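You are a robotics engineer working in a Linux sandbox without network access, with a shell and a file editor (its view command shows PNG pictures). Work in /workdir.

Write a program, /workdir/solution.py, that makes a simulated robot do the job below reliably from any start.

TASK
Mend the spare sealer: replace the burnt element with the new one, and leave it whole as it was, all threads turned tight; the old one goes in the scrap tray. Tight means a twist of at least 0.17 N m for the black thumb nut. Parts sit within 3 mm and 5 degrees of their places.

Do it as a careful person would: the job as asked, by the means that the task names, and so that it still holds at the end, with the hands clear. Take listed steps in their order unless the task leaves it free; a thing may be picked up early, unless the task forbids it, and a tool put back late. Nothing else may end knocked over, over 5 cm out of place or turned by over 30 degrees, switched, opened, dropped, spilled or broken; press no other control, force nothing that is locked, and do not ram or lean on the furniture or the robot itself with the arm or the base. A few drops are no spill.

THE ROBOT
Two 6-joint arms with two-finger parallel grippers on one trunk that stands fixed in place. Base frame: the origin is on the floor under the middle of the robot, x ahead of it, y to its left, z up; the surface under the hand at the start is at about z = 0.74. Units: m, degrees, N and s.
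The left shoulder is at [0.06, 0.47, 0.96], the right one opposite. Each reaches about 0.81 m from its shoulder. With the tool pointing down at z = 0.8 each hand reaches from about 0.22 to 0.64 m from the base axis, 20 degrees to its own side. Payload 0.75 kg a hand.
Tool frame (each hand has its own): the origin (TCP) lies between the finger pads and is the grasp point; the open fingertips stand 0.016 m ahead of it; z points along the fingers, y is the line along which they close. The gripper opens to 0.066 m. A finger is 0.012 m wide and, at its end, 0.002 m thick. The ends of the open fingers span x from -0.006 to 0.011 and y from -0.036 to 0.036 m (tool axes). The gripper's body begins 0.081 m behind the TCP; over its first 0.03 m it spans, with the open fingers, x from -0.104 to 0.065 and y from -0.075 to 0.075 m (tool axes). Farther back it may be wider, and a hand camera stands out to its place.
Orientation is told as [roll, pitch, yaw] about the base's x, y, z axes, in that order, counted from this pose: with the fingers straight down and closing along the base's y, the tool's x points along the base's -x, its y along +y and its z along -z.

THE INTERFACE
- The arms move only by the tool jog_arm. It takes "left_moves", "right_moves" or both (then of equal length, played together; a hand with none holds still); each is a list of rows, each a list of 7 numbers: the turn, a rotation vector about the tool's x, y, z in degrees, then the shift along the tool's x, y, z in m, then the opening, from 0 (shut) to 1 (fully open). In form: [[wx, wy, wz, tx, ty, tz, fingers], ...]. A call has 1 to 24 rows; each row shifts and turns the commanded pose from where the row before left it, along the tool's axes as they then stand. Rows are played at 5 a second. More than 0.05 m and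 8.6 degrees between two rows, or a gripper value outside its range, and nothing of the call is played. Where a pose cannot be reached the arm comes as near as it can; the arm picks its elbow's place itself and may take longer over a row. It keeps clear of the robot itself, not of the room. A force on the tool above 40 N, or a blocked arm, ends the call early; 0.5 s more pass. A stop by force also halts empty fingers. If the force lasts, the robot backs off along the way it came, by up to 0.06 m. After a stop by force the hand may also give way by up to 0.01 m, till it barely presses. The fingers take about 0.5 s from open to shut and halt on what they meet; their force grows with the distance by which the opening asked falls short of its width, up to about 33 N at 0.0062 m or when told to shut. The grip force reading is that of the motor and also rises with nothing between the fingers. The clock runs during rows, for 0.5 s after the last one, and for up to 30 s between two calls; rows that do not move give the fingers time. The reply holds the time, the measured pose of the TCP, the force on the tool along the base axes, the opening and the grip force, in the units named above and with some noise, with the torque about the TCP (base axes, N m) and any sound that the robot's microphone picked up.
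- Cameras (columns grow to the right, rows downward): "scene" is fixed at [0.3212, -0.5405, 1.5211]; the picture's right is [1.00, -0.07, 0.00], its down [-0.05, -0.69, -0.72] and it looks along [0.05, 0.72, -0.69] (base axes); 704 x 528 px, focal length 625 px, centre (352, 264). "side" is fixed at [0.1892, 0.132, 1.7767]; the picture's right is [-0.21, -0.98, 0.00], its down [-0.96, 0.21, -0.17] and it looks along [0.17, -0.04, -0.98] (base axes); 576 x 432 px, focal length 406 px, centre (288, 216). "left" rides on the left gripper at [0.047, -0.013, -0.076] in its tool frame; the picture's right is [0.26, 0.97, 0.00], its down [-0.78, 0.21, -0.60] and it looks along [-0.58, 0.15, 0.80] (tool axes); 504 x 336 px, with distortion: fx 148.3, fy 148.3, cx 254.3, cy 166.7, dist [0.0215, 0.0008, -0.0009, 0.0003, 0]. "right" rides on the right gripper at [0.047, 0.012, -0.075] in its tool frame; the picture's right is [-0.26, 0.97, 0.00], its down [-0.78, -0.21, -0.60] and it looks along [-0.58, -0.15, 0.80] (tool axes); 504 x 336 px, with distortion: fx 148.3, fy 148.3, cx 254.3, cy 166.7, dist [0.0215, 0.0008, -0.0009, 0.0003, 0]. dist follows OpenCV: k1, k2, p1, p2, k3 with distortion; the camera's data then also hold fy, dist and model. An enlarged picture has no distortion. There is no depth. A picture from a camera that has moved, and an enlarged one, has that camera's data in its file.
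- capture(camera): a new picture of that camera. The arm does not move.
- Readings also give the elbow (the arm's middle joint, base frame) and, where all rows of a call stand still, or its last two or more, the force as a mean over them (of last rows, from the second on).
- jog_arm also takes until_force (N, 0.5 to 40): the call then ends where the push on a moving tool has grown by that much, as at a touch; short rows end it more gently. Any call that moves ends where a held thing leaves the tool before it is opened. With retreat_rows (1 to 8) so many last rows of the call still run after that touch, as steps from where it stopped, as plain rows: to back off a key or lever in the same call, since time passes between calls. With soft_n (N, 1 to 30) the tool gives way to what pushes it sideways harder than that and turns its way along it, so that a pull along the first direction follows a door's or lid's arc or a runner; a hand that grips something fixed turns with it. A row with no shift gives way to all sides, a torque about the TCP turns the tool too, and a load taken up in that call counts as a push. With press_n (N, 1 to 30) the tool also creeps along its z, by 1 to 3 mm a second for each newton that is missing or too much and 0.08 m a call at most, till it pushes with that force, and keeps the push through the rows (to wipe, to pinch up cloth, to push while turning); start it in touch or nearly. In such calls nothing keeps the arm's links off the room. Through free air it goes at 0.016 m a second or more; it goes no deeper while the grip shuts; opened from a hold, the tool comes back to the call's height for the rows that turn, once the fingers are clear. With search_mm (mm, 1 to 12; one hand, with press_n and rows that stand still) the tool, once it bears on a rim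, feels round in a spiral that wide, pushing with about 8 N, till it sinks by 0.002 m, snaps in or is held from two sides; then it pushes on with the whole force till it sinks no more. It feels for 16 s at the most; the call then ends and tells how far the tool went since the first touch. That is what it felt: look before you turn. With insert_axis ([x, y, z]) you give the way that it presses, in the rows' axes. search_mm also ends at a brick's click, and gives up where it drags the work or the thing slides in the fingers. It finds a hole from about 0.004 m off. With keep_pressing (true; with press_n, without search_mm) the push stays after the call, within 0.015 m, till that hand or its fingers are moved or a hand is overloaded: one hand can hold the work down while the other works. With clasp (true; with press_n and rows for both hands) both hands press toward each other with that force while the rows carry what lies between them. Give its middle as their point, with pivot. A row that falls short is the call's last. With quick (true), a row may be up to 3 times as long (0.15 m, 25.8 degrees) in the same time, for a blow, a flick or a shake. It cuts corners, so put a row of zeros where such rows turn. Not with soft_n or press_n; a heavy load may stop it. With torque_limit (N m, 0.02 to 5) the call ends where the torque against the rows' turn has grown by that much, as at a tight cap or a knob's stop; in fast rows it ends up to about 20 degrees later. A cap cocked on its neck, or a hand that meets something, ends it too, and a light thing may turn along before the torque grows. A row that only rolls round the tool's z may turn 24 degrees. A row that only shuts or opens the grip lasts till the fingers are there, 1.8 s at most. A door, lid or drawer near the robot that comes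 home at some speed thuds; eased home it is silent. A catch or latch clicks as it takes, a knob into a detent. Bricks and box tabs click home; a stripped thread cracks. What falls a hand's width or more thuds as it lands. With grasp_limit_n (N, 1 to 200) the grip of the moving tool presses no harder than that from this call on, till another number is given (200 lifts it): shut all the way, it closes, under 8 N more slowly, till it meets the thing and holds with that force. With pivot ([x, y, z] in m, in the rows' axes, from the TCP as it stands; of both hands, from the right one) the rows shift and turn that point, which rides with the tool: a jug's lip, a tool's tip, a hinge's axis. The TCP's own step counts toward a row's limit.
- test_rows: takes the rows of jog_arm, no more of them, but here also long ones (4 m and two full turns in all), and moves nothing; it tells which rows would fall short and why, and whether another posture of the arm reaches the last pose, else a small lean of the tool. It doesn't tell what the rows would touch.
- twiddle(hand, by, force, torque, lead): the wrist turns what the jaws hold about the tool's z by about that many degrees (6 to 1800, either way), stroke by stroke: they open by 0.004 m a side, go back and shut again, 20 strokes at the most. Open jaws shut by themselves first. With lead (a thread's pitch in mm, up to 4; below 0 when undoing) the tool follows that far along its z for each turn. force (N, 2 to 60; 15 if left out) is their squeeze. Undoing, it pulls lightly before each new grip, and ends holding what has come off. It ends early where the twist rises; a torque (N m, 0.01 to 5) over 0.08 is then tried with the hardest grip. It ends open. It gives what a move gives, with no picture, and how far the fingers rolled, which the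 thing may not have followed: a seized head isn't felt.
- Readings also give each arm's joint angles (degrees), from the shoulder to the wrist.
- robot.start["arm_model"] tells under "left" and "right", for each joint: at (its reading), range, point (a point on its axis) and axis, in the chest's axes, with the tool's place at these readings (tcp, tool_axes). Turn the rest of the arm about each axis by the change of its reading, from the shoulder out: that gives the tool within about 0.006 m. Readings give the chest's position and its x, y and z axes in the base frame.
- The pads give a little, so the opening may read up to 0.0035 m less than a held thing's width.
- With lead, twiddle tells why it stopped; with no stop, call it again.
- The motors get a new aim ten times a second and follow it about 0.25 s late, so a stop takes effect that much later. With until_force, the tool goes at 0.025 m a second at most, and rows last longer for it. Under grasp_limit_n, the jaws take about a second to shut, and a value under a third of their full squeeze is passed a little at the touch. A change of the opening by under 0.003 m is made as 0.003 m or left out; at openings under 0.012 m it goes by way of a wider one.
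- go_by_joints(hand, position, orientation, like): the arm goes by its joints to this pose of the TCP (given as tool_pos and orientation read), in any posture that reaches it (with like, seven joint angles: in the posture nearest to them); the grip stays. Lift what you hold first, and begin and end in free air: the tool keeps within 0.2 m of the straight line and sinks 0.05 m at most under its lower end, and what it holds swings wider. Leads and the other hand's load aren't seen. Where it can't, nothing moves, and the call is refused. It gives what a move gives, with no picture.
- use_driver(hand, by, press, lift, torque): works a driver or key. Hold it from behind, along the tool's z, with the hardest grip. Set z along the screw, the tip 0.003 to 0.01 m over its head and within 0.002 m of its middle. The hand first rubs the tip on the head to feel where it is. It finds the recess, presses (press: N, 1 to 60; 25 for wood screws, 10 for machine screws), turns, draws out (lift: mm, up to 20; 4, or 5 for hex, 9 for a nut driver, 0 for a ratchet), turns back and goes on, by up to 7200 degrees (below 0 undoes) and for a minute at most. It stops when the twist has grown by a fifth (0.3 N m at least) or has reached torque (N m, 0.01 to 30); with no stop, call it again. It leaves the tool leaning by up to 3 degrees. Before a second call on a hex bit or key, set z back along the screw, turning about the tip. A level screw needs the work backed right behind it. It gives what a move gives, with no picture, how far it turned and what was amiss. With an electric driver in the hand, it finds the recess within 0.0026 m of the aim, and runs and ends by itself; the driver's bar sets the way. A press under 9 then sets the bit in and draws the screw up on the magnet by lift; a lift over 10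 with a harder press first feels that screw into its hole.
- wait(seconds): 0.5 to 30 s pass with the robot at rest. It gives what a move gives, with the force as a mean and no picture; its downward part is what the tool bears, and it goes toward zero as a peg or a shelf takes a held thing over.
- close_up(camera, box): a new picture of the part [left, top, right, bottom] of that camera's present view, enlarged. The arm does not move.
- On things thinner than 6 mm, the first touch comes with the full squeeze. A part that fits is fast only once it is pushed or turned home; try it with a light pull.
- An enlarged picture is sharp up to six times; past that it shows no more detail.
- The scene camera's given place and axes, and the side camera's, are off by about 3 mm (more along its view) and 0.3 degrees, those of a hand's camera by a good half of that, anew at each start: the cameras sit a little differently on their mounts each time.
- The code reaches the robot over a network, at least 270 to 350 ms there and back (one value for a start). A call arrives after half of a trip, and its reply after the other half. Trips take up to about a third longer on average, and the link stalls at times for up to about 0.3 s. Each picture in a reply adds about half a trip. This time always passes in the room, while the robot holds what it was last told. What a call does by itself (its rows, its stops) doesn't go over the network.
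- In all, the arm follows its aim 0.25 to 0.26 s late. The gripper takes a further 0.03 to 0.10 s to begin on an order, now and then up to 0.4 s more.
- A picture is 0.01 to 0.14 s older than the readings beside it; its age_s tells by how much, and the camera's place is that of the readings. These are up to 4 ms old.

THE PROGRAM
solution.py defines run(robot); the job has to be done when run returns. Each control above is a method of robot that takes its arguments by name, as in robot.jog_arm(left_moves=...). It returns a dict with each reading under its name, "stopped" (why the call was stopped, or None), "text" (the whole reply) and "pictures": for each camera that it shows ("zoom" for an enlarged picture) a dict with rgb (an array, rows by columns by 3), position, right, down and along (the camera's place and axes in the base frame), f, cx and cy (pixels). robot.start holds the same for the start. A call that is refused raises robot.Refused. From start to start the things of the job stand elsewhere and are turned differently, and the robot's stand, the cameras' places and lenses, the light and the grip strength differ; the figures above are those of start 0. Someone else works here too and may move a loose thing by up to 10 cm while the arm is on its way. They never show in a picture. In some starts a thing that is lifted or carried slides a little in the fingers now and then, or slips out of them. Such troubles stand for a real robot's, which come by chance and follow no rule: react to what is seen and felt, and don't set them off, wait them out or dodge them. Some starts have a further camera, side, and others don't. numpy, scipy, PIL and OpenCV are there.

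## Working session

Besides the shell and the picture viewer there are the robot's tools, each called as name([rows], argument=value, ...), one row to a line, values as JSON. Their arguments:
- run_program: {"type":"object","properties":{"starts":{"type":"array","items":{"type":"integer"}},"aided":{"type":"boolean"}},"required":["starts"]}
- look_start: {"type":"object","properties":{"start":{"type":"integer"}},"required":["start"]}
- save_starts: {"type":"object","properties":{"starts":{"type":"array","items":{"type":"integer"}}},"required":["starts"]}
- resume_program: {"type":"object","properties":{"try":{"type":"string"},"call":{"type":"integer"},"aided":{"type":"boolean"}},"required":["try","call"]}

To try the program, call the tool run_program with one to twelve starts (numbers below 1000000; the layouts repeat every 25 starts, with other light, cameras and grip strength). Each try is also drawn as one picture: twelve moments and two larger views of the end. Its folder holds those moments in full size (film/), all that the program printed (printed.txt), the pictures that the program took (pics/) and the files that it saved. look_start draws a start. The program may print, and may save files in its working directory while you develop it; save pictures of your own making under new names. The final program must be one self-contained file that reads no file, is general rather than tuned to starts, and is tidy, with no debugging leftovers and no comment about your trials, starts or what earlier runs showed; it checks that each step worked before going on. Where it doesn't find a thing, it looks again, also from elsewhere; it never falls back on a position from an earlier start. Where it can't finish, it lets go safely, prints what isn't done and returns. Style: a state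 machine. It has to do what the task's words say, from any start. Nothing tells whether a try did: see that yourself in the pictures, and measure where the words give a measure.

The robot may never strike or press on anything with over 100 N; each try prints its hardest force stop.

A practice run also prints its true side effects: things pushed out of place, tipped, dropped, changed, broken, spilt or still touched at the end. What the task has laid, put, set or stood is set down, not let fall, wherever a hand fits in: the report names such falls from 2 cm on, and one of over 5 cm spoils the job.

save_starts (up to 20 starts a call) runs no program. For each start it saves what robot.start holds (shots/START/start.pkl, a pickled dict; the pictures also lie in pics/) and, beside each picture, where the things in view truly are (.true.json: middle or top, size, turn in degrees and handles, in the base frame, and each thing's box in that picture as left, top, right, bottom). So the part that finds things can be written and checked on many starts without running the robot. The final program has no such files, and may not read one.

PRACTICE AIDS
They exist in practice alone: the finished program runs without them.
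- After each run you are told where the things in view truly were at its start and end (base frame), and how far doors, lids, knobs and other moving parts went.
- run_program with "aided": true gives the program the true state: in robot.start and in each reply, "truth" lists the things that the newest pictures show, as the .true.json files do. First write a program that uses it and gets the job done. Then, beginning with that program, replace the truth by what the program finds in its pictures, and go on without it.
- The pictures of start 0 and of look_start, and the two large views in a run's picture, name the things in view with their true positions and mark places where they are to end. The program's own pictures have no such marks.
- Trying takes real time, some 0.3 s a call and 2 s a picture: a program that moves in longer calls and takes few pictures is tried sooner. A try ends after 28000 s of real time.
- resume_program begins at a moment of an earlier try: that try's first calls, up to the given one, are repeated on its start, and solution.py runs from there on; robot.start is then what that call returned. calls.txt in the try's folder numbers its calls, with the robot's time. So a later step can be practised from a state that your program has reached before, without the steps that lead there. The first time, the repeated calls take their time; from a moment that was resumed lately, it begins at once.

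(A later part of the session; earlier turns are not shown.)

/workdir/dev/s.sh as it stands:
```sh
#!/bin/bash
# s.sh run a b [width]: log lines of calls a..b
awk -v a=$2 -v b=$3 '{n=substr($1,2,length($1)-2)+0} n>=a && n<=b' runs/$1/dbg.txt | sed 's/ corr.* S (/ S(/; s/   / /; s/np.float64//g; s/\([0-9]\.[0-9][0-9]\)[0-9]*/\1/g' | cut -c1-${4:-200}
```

```bash
cd /workdir && cat dev/debug.py; cat src/f_room.py
```

```text
# ---- development hooks
import pickle, time, os
np.set_printoptions(precision=2, suppress=True, linewidth=170)
DBG = dict(n=0, k=0, log=[], fits=[])
DBG['f'] = open('dbg.txt', 'w', buffering=1)
def say(*a): print(f"[{DBG['n']}]", *a, file=DBG['f'])
def truth(name): return [t for t in DBG.get('truth', []) if name in t['name']]
_call = Link.call
def call(self, control, **k):
    r = _call(self, control, **k); DBG['n'] += 1
    if r.get('truth') and r.get('pictures'): DBG['truth'] = r['truth']
    DBG['log'].append((DBG['n'], control, k, {a: b for a, b in r.items() if a not in ('pictures', 'text', 'truth')}))
    if r.get('stopped') or 'out of reach' in r['text'] or 'sound' in r['text']: say('  !!', r.get('stopped'), [l for l in r['text'].split('\n') if not l.startswith(('left_', 'right_', 'chest', 'time_s')) and 'joints allow' not in l])
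    return r
Link.call = call
_picture = Link.picture
def picture(self, camera, box):
    v = _picture(self, camera, box); v.n = DBG['n']; v.camera = camera; v.told = v.pose.copy(); return v
Link.picture = picture
def overlay(v, T, E, img=None):
    img = (255 * (v.rgb / 255.) ** .75).astype(np.uint8) if img is None else img
    e, uv, n, ok = match(v, T, E, 2)
    p = v.pixels(apply(T, e[:, :3])); good = ok & (np.abs(((p - uv) * n).sum(1)) < 1)
    for a, m, g in zip(p, n, good):
        t = np.array([-m[1], m[0]]) * 1.2
        cv2.line(img, tuple(((a - t) * 16).astype(int).tolist()), tuple(((a + t) * 16).astype(int).tolist()), (0, 255, 0) if g else (255, 0, 255), 1, cv2.LINE_AA, 4)
    return img
_fit = Fit.__init__
def fit_init(self, views, T, model, prior, *a, **k):
    _fit(self, views, T, model, prior, *a, **k); DBG['k'] += 1
    name = getattr(model, '__name__', 'm')
    self.dbg = (views, model, name); DBG['last'] = self
def save_fit(self, tag):
    views, model, name = self.dbg; name = tag
    DBG['fits'].append(dict(name=name, n=[v.n for v in views], T=self.T, share=self.share, hits=self.hits, pose=views[0].pose.copy(), clear=[cv2.imencode('.png', v.clear)[1] for v in views]))
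    E = model(inv(self.T)[:3, 3]); im = np.hstack([cv2.resize(overlay(v, self.T, E), (504, 332)) for v in views])
    cv2.putText(im, f"{views[0].n} {name} {self.share:.2f} {self.hits:.0f}", (4, 14), 0, 0.5, (255, 255, 0), 1)
    cv2.imwrite(f"fit{views[0].n:04d}_{tag.split()[0]}.jpg", im[..., ::-1], [1, 88])
Fit.__init__ = fit_init
def mmdeg(x): return np.r_[x[:3] / MM, x[3:] / DEG]
_sight = Bearings.sight
def sight(self, arm, views, model, guess=None):
    before = inv(self.sealer.pose) @ arm.pose
    ok = _sight(self, arm, views, model, guess); f = DBG['last']; after = inv(self.sealer.pose) @ arm.pose
    save_fit(f, 'sealer'); say('  sight', arm.hand, ok, f'{f.share:.2f} {f.hits:.0f} corr', r1((after[:3, 3] - before[:3, 3]) / MM), r1(untwist(after @ inv(before))[3:] / DEG), 'S', r1(self.x[24:] / [MM, MM, DEG]))
    return ok
Bearings.sight = sight
DBG['joints'] = []
_follow = Arm.follow
def follow(self, path, opening=None, hold=1, free=True, **k):
    out = _follow(self, path, opening, hold, False, **k); q = self.joints
    DBG['joints'].append((self.hand, free, q, self.chain.solve(self.command, q)[0], self.way.copy(), self.aim.copy()))
    if free: self.learn()
    A, B = self.pose_at(q), self.pose_at(path[-1])
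    if DBG.get('moves'): say('  move', self.hand, len(path), 'miss', (apply(A, (0, 0, .012)) - apply(B, (0, 0, .012))) / MM, untwist(A @ inv(B))[3:] / DEG, 'q', (q / DEG).round())
    return out
Arm.follow = follow
def dump(): pickle.dump((DBG['log'], DBG['fits'], DBG['joints']), open('log.pkl', 'wb'))

def r1(x): return '(' + ' '.join(f'{v:.1f}' for v in x) + ')'
_sfit = Scene.fit
def sfit(self, thing, views, guesses, prior, *a):
    made = []; init = Fit.__init__
    def spy(f, *a, **k): init(f, *a, **k); made.append(f)
    Fit.__init__ = spy
    try: out = _sfit(self, thing, views, guesses, prior, *a)
    finally: Fit.__init__ = init
    if not made: say('  see', thing.name, 'no guesses'); return out
    f = max(made, key=lambda f: f.hits * f.share); save_fit(f, thing.name); P = views[0].pose @ f.T
    say('  see', thing.name, 'held' if isinstance(thing.holder, Arm) else '', out is not None, f'{f.share:.2f} {f.hits:.0f} n{made.index(f)}/{len(made)} moved', r1(mmdeg(untwist(inv(guesses[0]) @ P))), 'sd', r1(mmdeg(np.sqrt(np.diag(f.cov)))[:3]), 'onS', r1((inv(self.sealer.pose) @ P)[:3, 3] / MM))
    return out
Scene.fit = sfit
_stand = Scene.fit_stand
def fit_stand(self, stand, views, guesses):
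    T = stand.pose; _stand(self, stand, views, guesses); f = DBG['last']; d = mmdeg(untwist(inv(T) @ stand.pose))
    if (np.abs(d).max() > 2.5 or DBG.get('target') is stand):
        save_fit(f, stand.name); say('  track', stand.name, stand.seen, f'{f.share:.2f} {f.hits:.0f} moved', r1(d[[0, 1, 5]]), 'onS', r1((inv(self.sealer.pose) @ stand.pose)[:2, 3] / MM))
Scene.fit_stand = fit_stand
_watch = Scene.watch
def watch(self, arm, thing, *a): DBG['target'] = thing; return _watch(self, arm, thing, *a)
Scene.watch = watch
_print = print
def print(*a, **k):
    if k: return _print(*a, **k)
    if a[0].startswith(('Done', 'Traceback')) or 'Error' in a[0] or (a[0].startswith('Not done') and not DBG.get('told')): _print(*a); DBG['told'] = 1
def brief(): return '; '.join(f"{t['name'].split()[-1] if 'element' not in t['name'] else t['name'][:3]} {r1(np.array(t['centre']) / MM)} {t.get('yaw')} {t.get('tilt')}" for t in DBG.get('truth', []) if 'centre' in t and any(k in t['name'] for k in ('nut', 'cover', 'element')))
def snapshot(job):
    s = job.scene; T = [s.sealer, s.rest, s.tray] + s.parts; H = [None] + job.arms + T
    return dict(x=s.bearings.x, P=s.bearings.P, seen=s.bearings.seen_at, things=[(H.index(t.holder), t.local) for t in T], tasks=[(H.index(a), H.index(b)) for a, b in job.tasks], tight=[H.index(t) for t in job.tight], arm=job.arms.index(job.arm),
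                arms=[dict(mount=a.mount, told_mount=a.told_mount, error=a.error, opening=a.opening, bias=a.bias, aim=a.aim, way=a.way, command=a.command, load=H.index(a.load)) for a in job.arms], missing=[H.index(t) for t in job.missing])
def wrap(name):
    f = getattr(Job, name)
    def g(self):
        say('STATE', name, [(p.name, g.name) for p, g in self.tasks[:1]], f"t={self.link.state['time_s']:.0f}")
        if self.surveyed and not self.uncalibrated: pickle.dump(snapshot(self), open(f"snap{DBG['n']:04d}.pkl", 'wb'))
        if name == DBG.get('stop') or len(self.tasks) == DBG.get('stop'): raise KeyboardInterrupt
        try: f(self)
        except Trouble as e: say('TROUBLE', e); raise
        finally:
            if DBG.get('truth'): say('  truth', brief())
    g.__name__ = name; setattr(Job, name, g)
for name in 'survey calibrate search undo draw_up take set_down fit tighten back_off finish'.split():
    if hasattr(Job, name): wrap(name)
def run(robot):
    import traceback
    try:
        if 'SNAP' in globals():
            import base64
            d = pickle.loads(base64.b64decode(SNAP)); DBG['n'] = SNAP_N
            robot.start['arm_model'] = d['arm_model']; keep = Arm.anchor; Arm.anchor = lambda self: None
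            robot.start['pictures'] = {**{k: dict(v, rgb=np.zeros(v['rgb'], np.uint8)) for k, v in d['pictures'].items()}}
            job = Job(robot); Arm.anchor = keep; s = job.scene; T = [s.sealer, s.rest, s.tray] + s.parts; H = [None] + job.arms + T
            s.bearings.x, s.bearings.P, s.bearings.seen_at = d['x'], d['P'], d['seen']
            for t, (h, l) in zip(T, d['things']): t.holder, t.local = H[h], l
            for a, v in zip(job.arms, d['arms']): a.__dict__.update(v); a.load = H[v['load']]
            job.tasks = [(H[a], H[b]) for a, b in d['tasks']] if 'tasks' in d else job.tasks[len(job.tasks) - d['left']:]; job.tight = [H[i] for i in d.get('tight', [])]; job.arm = job.arms[d['arm']]; job.surveyed, job.uncalibrated, job.missing = True, [], [H[i] for i in d['missing']]
        else:
            pickle.dump(dict(arm_model=robot.start['arm_model'], pictures={k: dict(v, rgb=v['rgb'].shape) for k, v in robot.start['pictures'].items()}), open('start.pkl', 'wb'))
            job = Job(robot)
        (EXPERIMENT if 'EXPERIMENT' in globals() else Job.run)(job)
    except KeyboardInterrupt: pass
    except Exception: say(traceback.format_exc()); print(traceback.format_exc()[-400:])
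    finally: dump(); say('END')


# ---------------------------------------------------------------- keeping clear

TIPS, NUT_GRIP = np.array([(4, 0, 15.5), (3.5, 0, 11)]) * MM
TRAVEL_HEIGHT = TABLE + 89 * MM
ROOMY, CRAMPED = 12, 4


def pick(options, least=CRAMPED):
    """Of tuples that begin with a margin: the first roomy one, or else the best; None if even that is below least."""
    best = None
    for option in filter(None, options):
        if option[0] >= ROOMY:
            return option
        if option[0] > (best[0] if best else least):
            best = option
    return best


def varied(options, attempt):
    """The options with another one in front at every second attempt."""
    first = attempt // 2 % max(len(options), 1)
    return options[first:] + options[:first]


def box_distance(P, boxes):
    boxes = np.array(boxes)[:, :, None] * MM
    outside = np.maximum(np.maximum(boxes[:, 0] - P, P - boxes[:, 1]), 0)
    return np.sqrt((outside ** 2).sum(-1).min())


def line_distance(P, a, b):
    along = np.clip((P - a) @ (b - a) / np.sum((b - a) ** 2), 0, 1)
    return np.linalg.norm(P - a - along[:, None] * (b - a), axis=1).min()


def nut_grasp(underside, yaw, lean):
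    """The tool pose that holds an upright nut with the fingertips' lowest corner 4.5 mm above its underside."""
    return pointing_down(underside + EZ * (4.5 + 4.5 * np.cos(lean) + 5 * abs(np.sin(lean))) * MM, yaw, lean, NUT_GRIP)


def holds(part, free):
    """Tool poses in the part's frame by which it can be held, the best first; free is the room (mm) under it.

    A strip is taken off its middle, so that the hand's camera sees one hole from above and the other between the fingers,
    and with the very fingertips, so that they do not clamp the bar under an element.
    """
    if part.is_nut:
        return [nut_grasp(np.zeros(3), 0, lean * DEG) for lean in (0, -10, 10, -20, 20, -29, 29, 38)]
    tips = 1.5 - np.clip(free, 0, 4)
    return [pointing_down(np.array([x, 0, tips + 5 * abs(np.sin(lean))]) * MM, 0, lean, TIPS)
            for xs in ((38, 26, 50), (60, 12)) for lean in np.array([0, 10, 20, -10, 30, 38]) * DEG for x in xs]


def gape(part):
    """The opening (mm) with which the fingers pass the part."""
    return 2 * part.box[1, 1] + 13


class Room:
    """Keeps the hands, their loads and the forearms off the sealer, the leaflet behind it and the loose things."""

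    HAND = (((-16, -76, -98), (16, 76, -69)), ((16, -25, -98), (65, 25, -70)),
            ((-104, -24, -135), (-20, 24, -88)), ((-30, -30, -230), (30, 30, -96)))
    CORNERS = np.vstack([wire(box, 999) for box in HAND])
    FINGERS = ((-4, 10, 6, 8, 16), (-7, 12, 10, 0, 8), (-11, 13, 17, -12, 0), (-16, 17, 22, -26, -12), (-28, 25, 26, -69, -26))
    RAISED = frame(turn(-115 * DEG * EY), (-159 * MM, 0, 100 * MM))
    TALL = np.vstack([wire(CHEEKS), apply(RAISED, wire(((0, -16, -8), (295, 16, 35)))),
                      apply(RAISED, wire(((85, -8, -33), (240, 8, -8)))),
                      [(x * MM, (175 + 0.7 * z) * MM, z * MM) for x in range(-250, 300, 25) for z in range(0, 270, 25)]])
    BARE = np.vstack([wire(BODY), wire(((-110, -6, 48), (110, 6, 60)))] + [wire(((x - 2, -2, 60), (x + 2, 2, 78))) for x in (-STUD_X, STUD_X)])
    RAILS = np.vstack([wire(rail, 6) for rail in RAILS])
    STAND = np.array([(x, y, z) for x, z in ((0.13, 0.82), (0.178, 0.82), (0.178, 0.79)) for y in np.arange(-0.6, 0.6, 0.015)])

    def __init__(self, scene):
        self.scene, self.sealer = scene, scene.sealer

    def fingers(self, opening):
        return [((x0, -opening / 2 - y, z0), (x1, opening / 2 + y, z1)) for x0, x1, y, z0, z1 in self.FINGERS]

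    def clearance(self, arm, q, opening):
        T, axes, points = arm.chain.links(q + arm.error[:6])
        T = T @ twist(arm.error[6:])
        here = inv(T) @ self.sealer.pose
        tall, stand = apply(here, self.TALL), apply(inv(T), self.STAND)
        low = [self.BARE] + [apply(part.seat, part.wire) for part in self.scene.parts if self.scene.mounted(part)]
        found = [box_distance(np.vstack([tall, stand, apply(here, np.vstack(low))]), self.HAND),
                 box_distance(np.vstack([tall, stand]), self.fingers(opening)) + 6 * MM,
                 apply(T, self.CORNERS)[:, 2].min() - TABLE - 22 * MM]
        if arm.load:
            found.append(box_distance(apply(inv(arm.load.local), np.vstack([tall, stand])), [arm.load.box]))
        _, shoulder, elbow, middle, wrist, _ = points
        motor, tall = -arm.side * 11 * MM * axes[4], apply(self.sealer.pose, self.TALL)
        links = ((shoulder, elbow, 45), (elbow, elbow + 0.15 * (middle - elbow), 48), (elbow, middle, 28), (middle + motor, wrist + motor, 38))
        return min(found + [line_distance(tall, a, b) - radius * MM for a, b, radius in links])

    def margin(self, arm, opening, *poses):
        """The room (mm) that the arm has at these poses; a degree that a joint has to spare counts as about 2 mm."""
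        found = []
        for T in poses:
            q, spare = arm.posture(T)
            if q is None:
                return 2 * spare
            found += [2 + 2 * spare, self.clearance(arm, q, opening) / MM]
        return min(found)

    def lowest(self, arm, T):
        """The height of the lowest point of the fingertips and their load, with the tool at T."""
        P = [apply(T, TIPS)]
        if arm.load:
            P += list(apply(T @ arm.load.local, arm.load.corners))
        return np.min(P, 0)[2]

    def above(self, arm, T):
        """T, raised to where the hand and its load pass over everything but the press arm."""
        return shift(z=max(0.0, TRAVEL_HEIGHT - self.lowest(arm, T))) @ T

    def route(self, arm, goal, opening):
        """Joint angles on a clear way to the goal: the direct one, or one by stops that are drawn ever farther from it."""
        start, end = arm.pose_at(arm.aim), arm.posture(goal)[0]
        if end is None:
            raise Trouble(f"the {arm.hand} hand cannot reach there")
        floor = min(self.lowest(arm, start), self.lowest(arm, goal), TRAVEL_HEIGHT) - 4 * MM
        ends = [(T, min(ROOMY * MM, self.clearance(arm, q, opening)) - 3 * MM) for T, q in ((start, arm.aim), (goal, end))]

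        def clear(q):
            T = arm.pose_at(q)
            needed = min(2 * ROOMY * MM, *[room + 0.1 * gap(T, there) for there, room in ends])
            return T[0, 3] > 0.18 and self.lowest(arm, T) > floor and self.clearance(arm, q, opening) > needed

        line, chance = [start] + between(start, goal, 0.05, 1), np.random.default_rng(0)
        trees, stop = ([[arm.aim]], [[end]]), end
        for width in np.minimum(np.arange(10, 400) / 60, 1):
            if stop is not None and clear(stop):
                nearest = [tree[:1] + sorted(tree[1:], key=lambda way: np.linalg.norm(way[-1] - stop))[:2] for tree in trees]
                ways = [next((way + [stop] for way in tree if all(map(clear, arm.sweep([way[-1], stop], 20)))), None) for tree in nearest]
                if all(ways):
                    return arm.sweep(ways[0] + ways[1][-2::-1])
                for tree, way in zip(trees, ways):
                    tree += [way] if way else []
            T, (x, y, z, yaw) = chance.choice(line), width * chance.uniform((-0.12, -0.15, 0, -1), (0.1, 0, 0.15, 1))
            stop, spare = arm.posture(shift(x, y, z) @ spin(yaw * EZ, T[:3, 3]) @ T)
            stop = stop if spare > 5 else None
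        raise Trouble(f"there is no clear way for the {arm.hand} hand")

    def travel(self, arm, goal, opening=None):
        opening = arm.opening if opening is None or arm.load else opening
        arm.follow(self.route(arm, goal, max(opening, arm.width)), opening)

    def vantages(self, arm, target, distance):
        """Poses from which the hand's camera sees the target from the robot's side, the most upright first."""
        home = np.arctan2(*(arm.chain.shoulder - target)[1::-1]) % (2 * np.pi)
        for lean in np.array([10, 20, 30, 0, 40, 50, -15, 60]) * DEG:
            for share in (0.3, 0.0, 0.6, 1.0, -0.5, -1.0):
                eye = arm.mount[:3, 3] + distance * unit((-0.18, 0, 1))
                T = self.above(arm, pointing_down(target, np.pi + share * (home - np.pi), lean, eye))
                if self.margin(arm, OPENING, T, shift(0.015, 0, 0) @ T) > ROOMY:
                    yield T
                    break

    def standoff(self, arm, T, opening, attempt):
        """A clear pose some way above T, another one at each attempt."""
        steps = (0, 0, 45), (20, 0, 40), (10, -30, 35), (40, 0, 25), (0, 0, 20), (20, -20, 15)
        for step in np.roll(steps, -2 * attempt, axis=0):
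            above = shift(*self.sealer.pose[:3, :3] @ step * MM) @ T
            if self.margin(arm, opening, above) > ROOMY:
                return above
        return T

    def strokes(self, arm, nut):
        """Ways to turn a nut: merit, lean, and the tool's yaws from the clockwise end on."""
        point = (self.sealer.pose @ nut.seat)[:3, 3]
        yaws = np.arctan2(*(arm.chain.shoulder - point)[1::-1]) + np.arange(-175, 176, 6.25) * DEG
        for lean in np.array([0, 10, -10, 20, -20, 29, -29, 36, -36, 42]) * DEG:
            best, run = [], []
            for yaw in yaws:
                T = nut_grasp(point, yaw, lean)
                run = run + [yaw] if self.margin(arm, gape(nut), T, self.above(arm, T)) > ROOMY else []
                best = max(best, run, key=len)
            trim = max(0, (len(best) - 29) // 2)
            best = np.array(best[trim:len(best) - trim])
            if len(best) > 4:
                yield np.ptp(best) - abs(lean), lean, best

    def turned(self, arm, part, T):
        """The poses that look just like T, those that suit the arm best first."""
        if part.is_nut:
            home = np.arctan2(*(arm.chain.shoulder - T[:3, 3])[1::-1])
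            return [flat(*T[:2, 3], home + d * DEG, T[2, 3]) for d in sorted(range(-165, 181, 15), key=abs)]
        return sorted([T, T @ spin(np.pi * EZ)], key=lambda each: -arm.side * each[1, 0])

    def neighbours(self, part):
        """Points on the sealer's body and on the parts that lie about, but this one."""
        return np.vstack([apply(each.pose, each.wire) for each in self.scene.loose(part) + [self.sealer]])

    def access(self, arm, part, T, hold):
        """The margin with which the hand comes down on the part at T, or with it."""
        tool, rest, tray = T @ hold, self.scene.rest, self.scene.tray
        P = np.vstack([self.neighbours(part), apply(tray.pose, tray.wire), apply(rest.pose, self.RAILS)])
        fingers = box_distance(apply(inv(tool), P), self.fingers(gape(part) - 4)) / MM
        return min(3 * fingers + 1, self.margin(arm, gape(part), tool, shift(z=max(0.0, TRAVEL_HEIGHT - T[2, 3])) @ tool))

    def spot(self, arm, part, hold, goal, now):
        """The margin and the pose, in the goal's frame, of a free spot for the part that suits this hold; or None."""
        if goal is self.scene.tray:
            return self.tray_spot(arm, part, hold, now)
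        if goal is self.sealer:
            spots = [part.seat]
        else:
            xs, ys = ((20, -20, 35, -35, 0), (-4, 8, 14)) if part.is_nut else ((0, 15, -15, 30, -30), (38, 32, 44, 26, 49, -42))
            others, spacing = self.neighbours(part), (14 if part.is_nut else 7) * MM
            spots = [shift(x * MM, y * MM, self.scene.level(part, goal) * MM) for y in ys for x in xs]
            spots = [T for T in spots if box_distance(apply(inv(goal.pose @ T), others), [part.box]) > spacing]
        return pick((self.access(arm, part, T, hold), inv(goal.pose) @ T) for spot in spots
                    for T in self.turned(arm, part, goal.pose @ spot) if part.is_nut or T[:3, 0] @ now[:3, 0] > -0.3)

    def tray_spot(self, arm, part, hold, now):
        """The tray lies at the edge of the reach, so search for the tilt and the least height that get the strip into it."""
        tray = self.scene.tray
        facing = np.eye(4) if tray.pose[:3, 0] @ now[:3, 0] > 0 else spin(np.pi * EZ)
        hull = np.vstack([part.corners] + [apply(hold, finger_corners(gape(part) - 4, side)[:4]) for side in (-1, 1)])

        def rate(p):
            T = twist(np.r_[p[:2] * MM, 0, p[3:] * DEG]) @ facing
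            P = apply(T, hull) / MM
            T = shift(z=(7 + abs(p[2]) - P[:, 2].min()) * MM) @ T
            inside = (np.array([132, 34.5]) - np.abs(P[:, :2])).min()
            fall = T[2, 3] / MM - 4
            margin = min(self.access(arm, part, tray.pose @ T, hold), 1.5 * inside, 2 * (42 - fall), 20)
            return min(margin, 0.25 * margin + 10) + 3 - 0.3 * fall - np.clip(fall - 15, 0, 7), T

        chance, p = np.random.default_rng(0), np.array([0.0, 2, 3, 8, 0, 0])
        best = rate(p)
        for width in np.geomspace(8, 1, 600 if arm.load else 150):
            q = p + width * chance.normal(size=6) * (1, 1, 1, 1, 0.4, 0.4)
            other = rate(q)
            if other[0] > best[0]:
                p, best = q, other
            if best[0] < -6 * width and not arm.load:
                break
        return pick([best], -5 if arm.load else CRAMPED)

    def slot(self):
        """The width (mm) of the slot between the sealer and the tray behind it, at the tray's two ends."""
        corners = np.array([(x, TRAY[0][1], 0) for x, _, _ in TRAY]) * MM
        return apply(inv(self.sealer.pose) @ self.scene.tray.pose, corners)[:, 1] / MM - BODY[1][1]

    def pulls(self, arms, most):
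        """Ways to draw the tray up to the sealer, by most mm, with shut fingers inside its near wall.

        Each is a margin, an arm, and the first and last tool pose in the sealer's frame.
        """
        wall = np.array([np.clip(1.5 * np.diff(self.slot())[0], -40, 40), TRAY[0][1], 0]) * MM
        x, y, _ = apply(inv(self.sealer.pose) @ self.scene.tray.pose, wall) / MM

        def tool(y, lean, roll):
            point = np.array([x, y, 13]) * MM
            return spin(roll * EY, point) @ pointing_down(point, -np.pi / 2, lean, TIPS)

        for lean, roll, arm in product(np.array([0, 7, 14, 22]) * DEG, np.array([0, 10, 18]) * DEG, arms):
            stop = max(BODY[1][1] + 12 + 33 * np.tan(lean), y + 10 + 13 * np.tan(lean) - most)
            first, last = tool(y + 28, lean + 12 * DEG, -arm.side * roll), tool(stop, lean, -arm.side * roll)
            low = [self.sealer.pose @ T for T in (first, last)]
            yield self.margin(arm, 0, *low, *[self.above(arm, T) for T in low]), arm, first, last

    def ways(self, arms, part, goal, attempt):
        """Ways to take the part so that it can be brought to the goal: margin, arm, hold, and the part's pose turned to suit."""
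        arms = sorted(arms, key=lambda arm: np.linalg.norm(arm.chain.shoulder - (part.pose + goal.pose)[:3, 3] / 2))
        for hold in varied(holds(part, (part.pose[2, 3] - self.scene.floor(part.pose[:3, 3])) / MM), attempt):
            for arm in arms:
                start = pick((self.access(arm, part, T, hold), T) for T in self.turned(arm, part, part.pose))
                end = start and self.spot(arm, part, hold, goal, start[1])
                if end:
                    yield min(start[0], end[0]), arm, hold, start[1]
```

```bash
cd /workdir && dev/s.sh 029_start83 478 499 260; echo; dev/s.sh 029_start86 580 601 260
```

```text
[482] sight left True 0.86 156 S(439.3 94.9 -77.4)
[482] see cover  True 0.97 262 n0/1 moved (0.2 -0.0 0.0 -0.0 0.1 -0.0) sd (0.0 0.1 0.2) onS (0.4 -0.0 57.5)
[482] fitted ((0.37), (0.13))
[482] truth new (435.0 90.0 802.0) -78.0 0; cover (434.0 90.0 802.0) -78.0 0; nut (302.0 101.0 752.0) -33.0 0; nut (308.0 46.0 752.0) -55.0 0; bur (515.0 102.0 746.0) -79.0 0
[482] STATE take [('rear nut', 'sealer')] t=859
[485] sight left True 0.95 201 S(439.3 94.7 -77.4)
[485] see rear nut  True 0.91 44 n6/7 moved (-0.1 -0.1 1.0 -0.0 -0.0 -0.0) sd (0.4 0.2 2.0) onS (-37.5 -127.5 6.0)
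[489] sight left True 0.91 84 S(439.4 94.9 -77.5)
[489] see rear nut  False 0.06 3 n3/10 moved (2.0 -7.1 1.0 0.0 0.0 0.0) sd (1.2 1.1 2.9) onS (-40.2 -121.1 6.0)
[489] TROUBLE the rear nut is not where it was
[489] truth new (435.0 90.0 802.0) -78.0 0; cover (434.0 90.0 802.0) -78.0 0; nut (330.0 90.0 752.0) -34.0 0; nut (308.0 46.0 752.0) -55.0 0
[489] STATE back_off [('rear nut', 'sealer')] t=868
[491] truth new (435.0 90.0 802.0) -78.0 0; cover (434.0 90.0 802.0) -78.0 0; nut (330.0 90.0 752.0) -34.0 0; nut (308.0 46.0 752.0) -55.0 0
[491] STATE search [('rear nut', 'sealer')] t=874
[493] sight left True 0.88 210 S(439.3 94.8 -77.5)
[493] see strip rest  True 0.96 99 n0/1 moved (0.5 0.0 -1.0 -0.1 -0.1 -2.2) sd (0.2 0.1 0.4) onS (-0.8 -126.3 -1.0)
[493] truth new (435.0 90.0 802.0) -78.0 0; cover (434.0 90.0 802.0) -78.0 0; nut (330.0 90.0 752.0) -34.0 0; nut (308.0 46.0 752.0) -55.0 0
[493] STATE search [('rear nut', 'sealer')] t=876
[495] sight left True 0.84 204 S(439.1 94.8 -77.5)
[495] see rear nut  True 0.85 20 n7/8 moved (-36.7 36.2 1.4 0.0 -0.3 0.0) sd (3.3 1.7 5.9) onS (18.8 -132.2 3.4)
[497] sight left True 0.84 203 S(439.1 94.8 -77.4)
[497] see rear nut  True 0.89 42 n2/3 moved (0.7 0.8 0.7 -0.0 0.0 -0.0) sd (1.0 0.5 1.8) onS (18.1 -133.0 4.1)
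[497] truth new (435.0 90.0 802.0) -78.0 0; cover (434.0 90.0 802.0) -78.0 0; nut (330.0 90.0 752.0) -34.0 0; nut (308.0 46.0 752.0) -55.0 0
[497] STATE take [('rear nut', 'sealer')] t=879
[497] TROUBLE no hand can bring the rear nut to the sealer
[497] truth new (435.0 90.0 802.0) -78.0 0; cover (434.0 90.0 802.0) -78.0 0; nut (330.0 90.0 752.0) -34.0 0; nut (308.0 46.0 752.0) -55.0 0
[497] STATE back_off [('rear nut', 'sealer')] t=879
[498] truth new (435.0 90.0 802.0) -78.0 0; cover (434.0 90.0 802.0) -78.0 0; nut (330.0 90.0 752.0) -34.0 0; nut (308.0 46.0 752.0) -55.0 0
[498] STATE take [('rear nut', 'sealer')] t=882
[498] TROUBLE no hand can bring the rear nut to the sealer
[498] truth new (435.0 90.0 802.0) -78.0 0; cover (434.0 90.0 802.0) -78.0 0; nut (330.0 90.0 752.0) -34.0 0; nut (308.0 46.0 752.0) -55.0 0
[498] STATE back_off [('rear nut', 'sealer')] t=882
[499] truth new (435.0 90.0 802.0) -78.0 0; cover (434.0 90.0 802.0) -78.0 0; nut (330.0 90.0 752.0) -34.0 0; nut (308.0 46.0 752.0) -55.0 0
[499] STATE take [('rear nut', 'sealer')] t=885
[499] TROUBLE no hand can bring the rear nut to the sealer
[499] truth new (435.0 90.0 802.0) -78.0 0; cover (434.0 90.0 802.0) -78.0 0; nut (330.0 90.0 752.0) -34.0 0; nut (308.0 46.0 752.0) -55.0 0
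[499] STATE back_off [('rear nut', 'sealer')] t=885

[584] sight right True 0.86 176 S(476.9 -99.3 -92.4)
[584] see cover  True 0.94 247 n0/1 moved (-0.2 0.0 -0.2 0.2 0.1 -0.0) sd (0.0 0.1 0.3) onS (-0.7 0.8 57.3)
[584] fitted ((1.08), (-0.04))
[584] truth new (466.0 -94.0 802.0) -91.0 0; cover (467.0 -94.0 802.0) -91.0 0; nut (343.0 -17.0 752.0) -109.0 0; nut (325.0 -71.0 752.0) -42.0 0; bur (552.0 -102.0 746.0) -91.0 0
[584] STATE take [('rear nut', 'sealer')] t=979
[587] sight right True 0.93 229 S(476.7 -99.2 -92.3)
[587] see rear nut  True 0.88 42 n2/3 moved (-1.7 -0.0 0.8 0.0 -0.0 0.0) sd (0.4 0.2 2.0) onS (-74.5 -124.3 5.8)
[591] sight right True 0.91 64 S(476.8 -99.6 -92.2)
[591] see rear nut  False 0.09 4 n9/10 moved (-4.3 -5.1 0.6 0.0 -0.0 -0.0) sd (1.2 0.6 2.8) onS (-81.4 -128.4 5.6)
[591] TROUBLE the rear nut is not where it was
[591] truth new (466.0 -94.0 802.0) -91.0 0; cover (467.0 -94.0 802.0) -91.0 0; nut (315.0 -29.0 752.0) -108.0 0; nut (325.0 -71.0 752.0) -42.0 0
[591] STATE back_off [('rear nut', 'sealer')] t=988
[593] truth new (466.0 -94.0 802.0) -91.0 0; cover (467.0 -94.0 802.0) -91.0 0; nut (315.0 -29.0 752.0) -108.0 0; nut (325.0 -71.0 752.0) -42.0 0
[593] STATE search [('rear nut', 'sealer')] t=994
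[595] sight right True 0.94 191 S(476.7 -99.5 -92.3)
[595] see strip rest  True 0.89 111 n0/1 moved (-4.1 -0.6 -0.8 -0.0 0.2 -2.0) sd (0.3 0.1 0.5) onS (-41.6 -135.5 -0.8)
[595] truth new (466.0 -94.0 802.0) -91.0 0; cover (467.0 -94.0 802.0) -91.0 0; nut (315.0 -29.0 752.0) -108.0 0; nut (325.0 -71.0 752.0) -42.0 0
[595] STATE search [('rear nut', 'sealer')] t=998
[597] sight right True 0.94 210 S(476.7 -99.4 -92.3)
[597] see rear nut  True 0.96 23 n7/8 moved (38.0 20.2 5.8 -0.0 -0.1 0.0) sd (0.6 1.7 5.1) onS (-20.5 -142.2 7.8)
[599] sight right True 0.93 209 S(476.7 -99.4 -92.3)
[599] see rear nut  True 0.79 38 n0/9 moved (0.2 -0.3 -0.9 -0.0 -0.0 0.0) sd (0.2 0.6 1.7) onS (-20.2 -142.6 6.9)
[599] truth new (466.0 -94.0 802.0) -91.0 0; cover (467.0 -94.0 802.0) -91.0 0; nut (315.0 -29.0 752.0) -108.0 0; nut (325.0 -71.0 752.0) -42.0 0
[599] STATE take [('rear nut', 'sealer')] t=1000
[599] TROUBLE no hand can bring the rear nut to the sealer
[599] truth new (466.0 -94.0 802.0) -91.0 0; cover (467.0 -94.0 802.0) -91.0 0; nut (315.0 -29.0 752.0) -108.0 0; nut (325.0 -71.0 752.0) -42.0 0
[599] STATE back_off [('rear nut', 'sealer')] t=1000
[600] truth new (466.0 -94.0 802.0) -91.0 0; cover (467.0 -94.0 802.0) -91.0 0; nut (315.0 -29.0 752.0) -108.0 0; nut (325.0 -71.0 752.0) -42.0 0
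[600] STATE take [('rear nut', 'sealer')] t=1004
[600] TROUBLE no hand can bring the rear nut to the sealer
[600] truth new (466.0 -94.0 802.0) -91.0 0; cover (467.0 -94.0 802.0) -91.0 0; nut (315.0 -29.0 752.0) -108.0 0; nut (325.0 -71.0 752.0) -42.0 0
[600] STATE back_off [('rear nut', 'sealer')] t=1004
[601] truth new (466.0 -94.0 802.0) -91.0 0; cover (467.0 -94.0 802.0) -91.0 0; nut (315.0 -29.0 752.0) -108.0 0; nut (325.0 -71.0 752.0) -42.0 0
[601] STATE take [('rear nut', 'sealer')] t=1006
[601] TROUBLE no hand can bring the rear nut to the sealer
[601] truth new (466.0 -94.0 802.0) -91.0 0; cover (467.0 -94.0 802.0) -91.0 0; nut (315.0 -29.0 752.0) -108.0 0; nut (325.0 -71.0 752.0) -42.0 0
[601] STATE back_off [('rear nut', 'sealer')] t=1006
```

```bash
cd /workdir && cat src/a_head.py src/e_scene.py
```

```text
"""Mend the spare sealer: nuts off, cover off, change the element, cover on, nuts tight."""
import copy
from itertools import product

import cv2
import numpy as np
from scipy.spatial.transform import Rotation

MM, DEG = 0.001, np.pi / 180
EX, EY, EZ = np.eye(3)
TABLE = 0.74
HANDS = ("left", "right")


class Trouble(Exception):
    """A step did not work; the state machine decides what to do about it."""


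# ---------------------------------------------------------------- rigid motions

def unit(v):
    v = np.asarray(v, float)
    return v / (np.linalg.norm(v, axis=-1, keepdims=True) + 1e-12)


def turn(w):
    return cv2.Rodrigues(np.asarray(w, float))[0]


def frame(R=np.eye(3), p=(0, 0, 0)):
    T = np.eye(4)
    T[:3, :3], T[:3, 3] = R, p
    return T


def shift(x=0.0, y=0.0, z=0.0):
    return frame(p=(x, y, z))


def spin(w, about=(0, 0, 0)):
    R = turn(w)
    return frame(R, about - R @ about)


def twist(x):
    return frame(turn(x[3:]), x[:3])


def untwist(T):
    return np.r_[T[:3, 3], Rotation.from_matrix(T[:3, :3]).as_rotvec()]


def flat(x, y, yaw, z=TABLE):
    return frame(turn(EZ * yaw), (x, y, z))


def inv(T):
    return frame(T[:3, :3].T, -T[:3, :3].T @ T[:3, 3])


def apply(T, P):
    return np.asarray(P) @ T[:3, :3].T + T[:3, 3]


def heading(T):
    return np.arctan2(T[1, 0], T[0, 0])


def levelled(T, z):
    return flat(*T[:2, 3], heading(T), z)


def unrolled(T):
    """The same pose with its y axis level."""
    y = unit(np.cross(EZ, T[:3, 0]))
    return frame(np.c_[T[:3, 0], y, np.cross(T[:3, 0], y)], T[:3, 3])


def gap(A, B):
    return np.linalg.norm(A[:3, 3] - B[:3, 3])


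def apart(poses, distance):
    """The poses that are this far from all those before them."""
    return [T for i, T in enumerate(poses) if all(gap(T, other) > distance for other in poses[:i])]


def around(T, x, y):
    """A pose and its eight neighbours at x and y mm."""
    return [T @ shift(i * x * MM, j * y * MM) for i in (0, 1, -1) for j in (0, 1, -1)]


def between(A, B, step, angle):
    """Poses on the straight way from A to B, B included."""
    d = untwist(inv(A) @ B)
    n = int(np.ceil(max(np.linalg.norm(d[:3]) / step, np.linalg.norm(d[3:]) / angle, 1)))
    return [A @ twist(d * (i + 1) / n) for i in range(n)]


def wire(box, pitch=8):
    """Points along the edges of a box (mm), in metres."""
    lo, hi = np.array(box, float)
    axes = [np.linspace(a, b, int((b - a) / pitch) + 2) for a, b in zip(lo, hi)]
    P = np.stack(np.meshgrid(*axes), -1).reshape(-1, 3)
    return P[((P == lo) | (P == hi)).sum(1) >= 2] * MM


def pointing_down(p, yaw, lean=0.0, grip=(0, 0, 0)):
    """Tool pose with its point grip at p, its x toward yaw and the wrist leant toward that side."""
    R = turn(EZ * yaw) @ turn(EY * lean) @ np.diag([1.0, -1, -1])
    return frame(R, p - R @ grip)



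# ---------------------------------------------------------------- what is where

class Bearings:
    """A Kalman filter on both arms' errors (joint offsets, and a drifting rest at the tool) and the sealer's place."""

    DRIFT = np.diag(spread(1.2, 1.2, 1.2, 0.3, 0.3, 0.3))
    LOOSE = np.array([15 * MM, 15 * MM, 4 * DEG]) ** 2

    def __init__(self, arms, sealer):
        self.arms, self.sealer, self.seen_at = arms, sealer, {}
        self.x = np.zeros(27)
        self.P = np.diag(np.r_[np.tile(np.r_[np.full(6, (2.5 * DEG) ** 2), self.DRIFT], 2), self.LOOSE])

    def doubt(self, mm, degrees):
        """The sealer may have shifted by about this much."""
        self.P[24:, 24:] += np.diag([mm * MM, mm * MM, degrees * DEG]) ** 2

    def begin(self, T):
        self.x[24:] = T[0, 3], T[1, 3], heading(T)
        self.sealer.local = flat(*self.x[24:])

    def expect(self, arm, q, x):
        """The sealer's pose in the camera, and how it changes with the state."""
        k = 12 * self.arms.index(arm)
        def pose(x):
            return inv(arm.pose_at(q, x[k:k + 12]) @ arm.mount) @ flat(*x[24:])
        T, H = pose(x), np.zeros((6, 27))
        for i in [*range(k, k + 12), 24, 25, 26]:
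            H[:, i] = untwist(inv(T) @ pose(x + 1e-4 * np.eye(27)[i])) / 1e-4
        return T, H

    def sight(self, arm, views, model, guess=None):
        """Fit the sealer in these views of a hand's camera and learn from it; False if it is not there."""
        self.doubt(0.3, 0.1)
        q, k = views[0].joints, 12 * self.arms.index(arm)
        keep = np.ones(27)
        keep[k + 6:k + 12] = 0.95 * np.exp(-np.linalg.norm(q - self.seen_at.get(arm.hand, q)) / (40 * DEG))
        x, P = self.x * keep, self.P * np.outer(keep, keep)
        P[k + 6:k + 12, k + 6:k + 12] += np.diag(self.DRIFT * (1 - keep[k + 6] ** 2))
        T, H = self.expect(arm, q, x)
        prior = 4 * H @ P @ H.T + spread(2, 2, 1, 0.3, 0.3, 0.5)
        fit = Fit(views, T, model, prior) if guess is None else None
        if not (fit and (fit.share > 0.55 and fit.hits > 30 or fit.share > 0.75 and fit.hits > 12)):
            fit = Fit(views, T if guess is None else inv(views[0].pose) @ guess, model, prior, reach=13)
            if fit.share < (0.45 if guess is None else 0.55) or fit.hits < 30:
                return False
        best = x
        for _ in range(3):
            T, H = self.expect(arm, q, best)
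            gain = P @ H.T @ np.linalg.inv(H @ P @ H.T + 2 * fit.cov + spread(0.1, 0.1, 0.1, 0.05, 0.03, 0.03))
            best = x + gain @ (untwist(inv(T) @ fit.T) + H @ (best - x))
        self.x, self.P, self.seen_at[arm.hand] = best, P - gain @ H @ P, q
        self.sealer.local = flat(*best[24:])
        for i, each in enumerate(self.arms):
            each.error = best[12 * i:12 * i + 12]
        for view in views:
            view.pose = arm.pose_at(q) @ arm.mount
        return True


class Thing:
    """How a thing looks and where it is believed to be: local is its pose on its holder (a hand, another thing or none)."""

    def __init__(self, name, box, edges, pattern, marks=(), seat=None):
        self.name, self.box, self.edges, self.pattern, self.seat = name, np.array(box, float), edges, pattern, seat
        self.marks = np.reshape(marks, (-1, 3)) * MM
        self.wire, self.corners, self.is_nut = wire(box), wire(box, 999), box is NUT
        self.holder, self.local, self.seen = None, seat, False

    @property
    def pose(self):
        return self.local if self.holder is None else self.holder.pose @ self.local

    def put(self, T, holder=None):
        self.holder, self.local = holder, T if holder is None else inv(holder.pose) @ T

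    def covers(self, P, margin=0.0):
        """Whether all these points lie over its footprint, widened by margin mm."""
        P = apply(inv(self.pose), P)[..., :2] / MM
        return bool(((P > self.box[0, :2] - margin) & (P < self.box[1, :2] + margin)).all())


def masked(views, things):
    """Copies of the views that leave these things out."""
    views = [copy.copy(view) for view in views]
    for view in views:
        view.clear = view.clear.copy()
        for thing in things:
            P = apply(inv(view.pose) @ thing.pose, thing.wire)
            if (P[:, 2] > 0.02).any():
                view.hide(P[P[:, 2] > 0.02])
    return views


class Scene:
    """The things of the job, kept up to date from the cameras."""

    STANDING = spread(6, 6, 3, 0.8, 0.5, 3)
    LYING = spread(5, 5, 3, 1, 1.5, 3)
    ASTRAY = spread(10, 10, 10, 2, 5, 3)
    HELD = spread(3, 2, 3, 1.5, 3, 1.5)

    def __init__(self, link, arms):
        def strip(name, box, edges, colour, plates, seat):
            holes = [(end * STUD_X, 0, box[1][2]) for end in (-1, 1)]
            return Thing(name, box, edges, strip_pattern(box, colour, plates), holes, shift(z=seat * MM))

        self.link = link
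        self.sealer = Thing("sealer", BODY, self.sealer_edges, self.sealer_pattern)
        self.rest = Thing("strip rest", REST, rest_edges, rest_pattern)
        self.tray = Thing("scrap tray", TRAY, tray_edges, tray_pattern)
        self.cover = strip("cover", COVER, cover_edges, ORANGE, -1, COVER_SEAT)
        self.burnt = strip("burnt element", ELEMENT, element_edges((), 1.5), WOOD, 1, ELEMENT_SEAT)
        self.new = strip("new element", ELEMENT, element_edges((-2, 2), 3), WHITE, -1, ELEMENT_SEAT)
        self.nuts = [Thing(name, NUT, nut_edges, nut_pattern, (0, 0, 14), shift(x * MM, 0, NUT_SEAT * MM))
                     for name, x in (("front nut", STUD_X), ("rear nut", -STUD_X))]
        self.parts = [self.cover, self.burnt, self.new, *self.nuts]
        for part in (self.cover, self.burnt, *self.nuts):
            part.holder = self.sealer
        self.bearings = Bearings(arms, self.sealer)

    def mounted(self, part):
        return part.holder is self.sealer

    def loose(self, but=None):
        """The parts that lie about."""
        return [part for part in self.parts if part is not but and part.holder in (None, self.rest, self.tray)]

    def misfit(self, part):
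        """How far (mm) the part's holes are from their studs at the most: sideways, and above its seat."""
        holes = apply(inv(self.sealer.pose) @ part.pose, part.marks)
        d = (holes[np.argsort(holes[:, 0])] - apply(part.seat, part.marks)) / MM
        return np.hypot(d[:, 0], d[:, 1]).max(), d[:, 2].max()

    def floor(self, point):
        """The height of what lies under this point."""
        return TABLE + MM * max([0] + [z for thing, z in ((self.sealer, 48), (self.rest, 5), (self.tray, 4)) if thing.covers(point, 10)])

    def level(self, part, holder):
        """The height (mm) at which a part comes to lie when it is put on this holder."""
        if holder is self.sealer:
            return part.seat[2, 3] / MM + THREAD * part.is_nut
        return 4 if holder is self.tray else 5 if part.is_nut else 16

    def support(self, part):
        """Tell from a part's pose what holds it."""
        aside, high = self.misfit(part)
        holders = ((self.sealer, aside < 5 and high < (THREAD + 4 if part.is_nut else 4)),
                   (self.rest, self.rest.covers(part.pose[:3, 3]) and part.pose[2, 3] < TABLE + 22 * MM),
                   (self.tray, self.tray.covers(apply(part.pose, part.corners), 2) and part.pose[2, 3] < TABLE + 15 * MM))
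        return next((holder for holder, holds in holders if holds), None)

    def sealer_pattern(self, eye):
        S = [body_pattern(eye)] + [spots(nut.seat[0, 3] / MM + np.array([-7, 7]), (-4, 4), 81, BLACK) for nut in self.nuts if self.mounted(nut)]
        return np.vstack(S + [spots(range(-75, 76, 25), (-5, 5), 66.5, ORANGE)] * self.mounted(self.cover))

    def sealer_edges(self, eye, without=None):
        """The body with whatever shows on top of it at present."""
        top = [strip for strip in (self.cover, self.burnt, self.new) if self.mounted(strip)][:1]
        E = np.vstack([body_edges(eye)] + [placed(strip.edges, strip.local)(eye) for strip in top if strip is not without])
        for nut in self.nuts:
            x = nut.seat[0, 3]
            if not self.mounted(nut):
                E = np.vstack([E, placed(stud_edges, shift(x))(eye)])
                continue
            T = shift(x, 0, nut.local[2, 3])
            E = np.vstack([unhidden(E, eye, [nut.box + T[:3, 3] / MM])] + [placed(nut_edges, T)(eye)] * (nut is not without))
        return unhidden(E, eye, [CHEEKS, PRESS_ARM])

    def fit(self, thing, views, guesses, prior, least=0.55):
        """The thing's pose near one of the guesses if these views show at least that share of its edges there, else None."""
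        if thing.is_nut:
            prior = prior * np.diag([1, 1, 1, 0.1, 0.1, 1e-4])
        best, sharp = None, False
        for guess in guesses:
            fit = Fit(views, inv(views[0].pose) @ guess, thing.edges, prior)
            if best is None or fit.hits * fit.share > best.hits * best.share:
                best = fit
            sharp = (np.diag(best.cov)[:2] < 0.3 * np.diag(prior)[:2]).all() and best.hits > 12
            if sharp and best.share > 0.87:
                break
        thing.seen = sharp and best.share > least
        return views[0].pose @ best.T if thing.seen else None

    def fit_load(self, arm, views):
        """The load may have slid between the fingers, and a strip may have swivelled too."""
        moves = ((3, 0), (-3, 0)) if arm.load.is_nut else ((0, 4), (0, -4), (7, 0), (-7, 0), (0, 10), (0, -10), (16, 0), (-16, 0))
        slides = [shift(x * MM, 0, z * MM) @ spin(angle * DEG * EY, np.array([4, 0, 6]) * MM) for x, angle in ((0, 0), *moves) for z in (0, 5)]
        T = self.fit(arm.load, views, [arm.pose @ slide @ arm.load.local for slide in slides], self.HELD)
        if T is not None:
            arm.load.put(T, arm)

    def fit_part(self, part, views, least):
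        guesses = around(part.pose, 5, 5) if part.is_nut else around(part.pose, 9, 5) + around(part.pose, 18, 5)[3:]
        if part.holder in (self.rest, self.tray):
            guesses.insert(0, levelled(part.pose, TABLE + self.level(part, part.holder) * MM))
        T = self.fit(part, views, guesses, self.LYING, least)
        if T is not None:
            part.put(flat(*T[:2, 3], heading(part.pose), T[2, 3]) if part.is_nut else unrolled(T), part.holder)

    def fit_stand(self, stand, views, guesses):
        """Follow the rest or the tray by whatever shows of its outline; it is gone only if much of that is amiss."""
        views, fits = masked(views, self.loose() + [self.sealer]), []
        for guess in guesses:
            fit = Fit(views, inv(views[0].pose) @ guess, stand.edges, self.STANDING / 4, reach=5)
            if fit.share > 0.75 and fit.hits > max([20] + [first.hits + 8 for first in fits[:1]]):
                stand.put(levelled(views[0].pose @ fit.T, TABLE))
                stand.seen = True
                return
            fits.append(fit)
        stand.seen = fits[0].seen - fits[0].hits < max(fits[0].hits, 14)

    def watch(self, arm, thing, least=0.55):
        """Look from where the hand is, and learn the places of its load, the standing things and the thing; False if that is not there."""
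        views = arm.look([P for each in (thing, arm.load) if each for P in apply(each.pose, each.marks)])
        if arm.load:
            self.fit_load(arm, views)
            views = masked(views, [arm.load])
        self.sealer.seen = self.bearings.sight(arm, views, lambda eye: self.sealer_edges(eye, thing))
        for stand in (self.rest, self.tray):
            self.fit_stand(stand, views[:1], around(stand.pose, 8, 8) if stand is thing else [stand.pose])
        if self.mounted(thing) and not self.sealer.seen:
            return False
        if thing in self.parts:
            self.fit_part(thing, views, 0.4 if thing.is_nut and self.mounted(thing) else least)
        return thing.seen

    def fixed_views(self):
        return [self.link.picture(camera, (0, 0) + size) for camera, size in self.link.fixed.items()]

    def candidates(self, thing, views, near, span, turns):
        """Poses within span (m) and turns (degrees) of near that have the thing's colours, the best first."""
        if thing in self.parts:
            views = masked(views, self.loose(thing) + [nut for nut in self.nuts if nut is not thing])
        yaws = heading(near) + (np.zeros(1) if thing.is_nut else np.arange(-turns, turns + 1, 2) * DEG)
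        heights, step = ((2, 16, 32, 50), 3) if thing in self.parts else ((0,), 4)
        found = [each for view in views for z in heights
                 for each in locate(view, thing.pattern, near[:2, 3], span, yaws, TABLE + z * MM, step * MM)]
        return [T for score, T in sorted(found, key=lambda each: -each[0]) if score > 0.25]

    def search(self, arm, thing, near):
        """Seek a thing in the hand camera's whole view; True if it was found."""
        views = masked(arm.look(), [arm.load] if arm.load else [])
        if thing is not self.sealer:
            self.bearings.sight(arm, views, self.sealer.edges)
        if thing in (self.rest, self.tray):
            views = masked(views, [self.sealer])
        guesses = self.candidates(thing, views, near, 0.13, 30)
        if thing is self.sealer:
            return any(self.bearings.sight(arm, views, thing.edges, T) for T in guesses)
        if thing not in self.parts:
            guesses = around(guesses[0] if guesses else near, 6, 6)
            T = self.fit(thing, masked(views, self.loose()), guesses, self.STANDING, 0.68)
            thing.put(thing.pose if T is None else levelled(T, TABLE))
            return thing.seen
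        seat, before = self.sealer.pose @ shift(z=thing.is_nut * THREAD * MM) @ thing.seat, thing.pose
        guesses = ([seat] if gap(seat, before) < 60 * MM else []) + guesses[:8]
        best = self.fit(thing, views, guesses, self.ASTRAY)
        for T in ([] if best is None else [best]) + guesses[:3]:
            thing.put(T)
            if self.watch(arm, thing, 0.68):
                thing.put(thing.pose, self.support(thing))
                return True
        thing.put(before)
        return False
```

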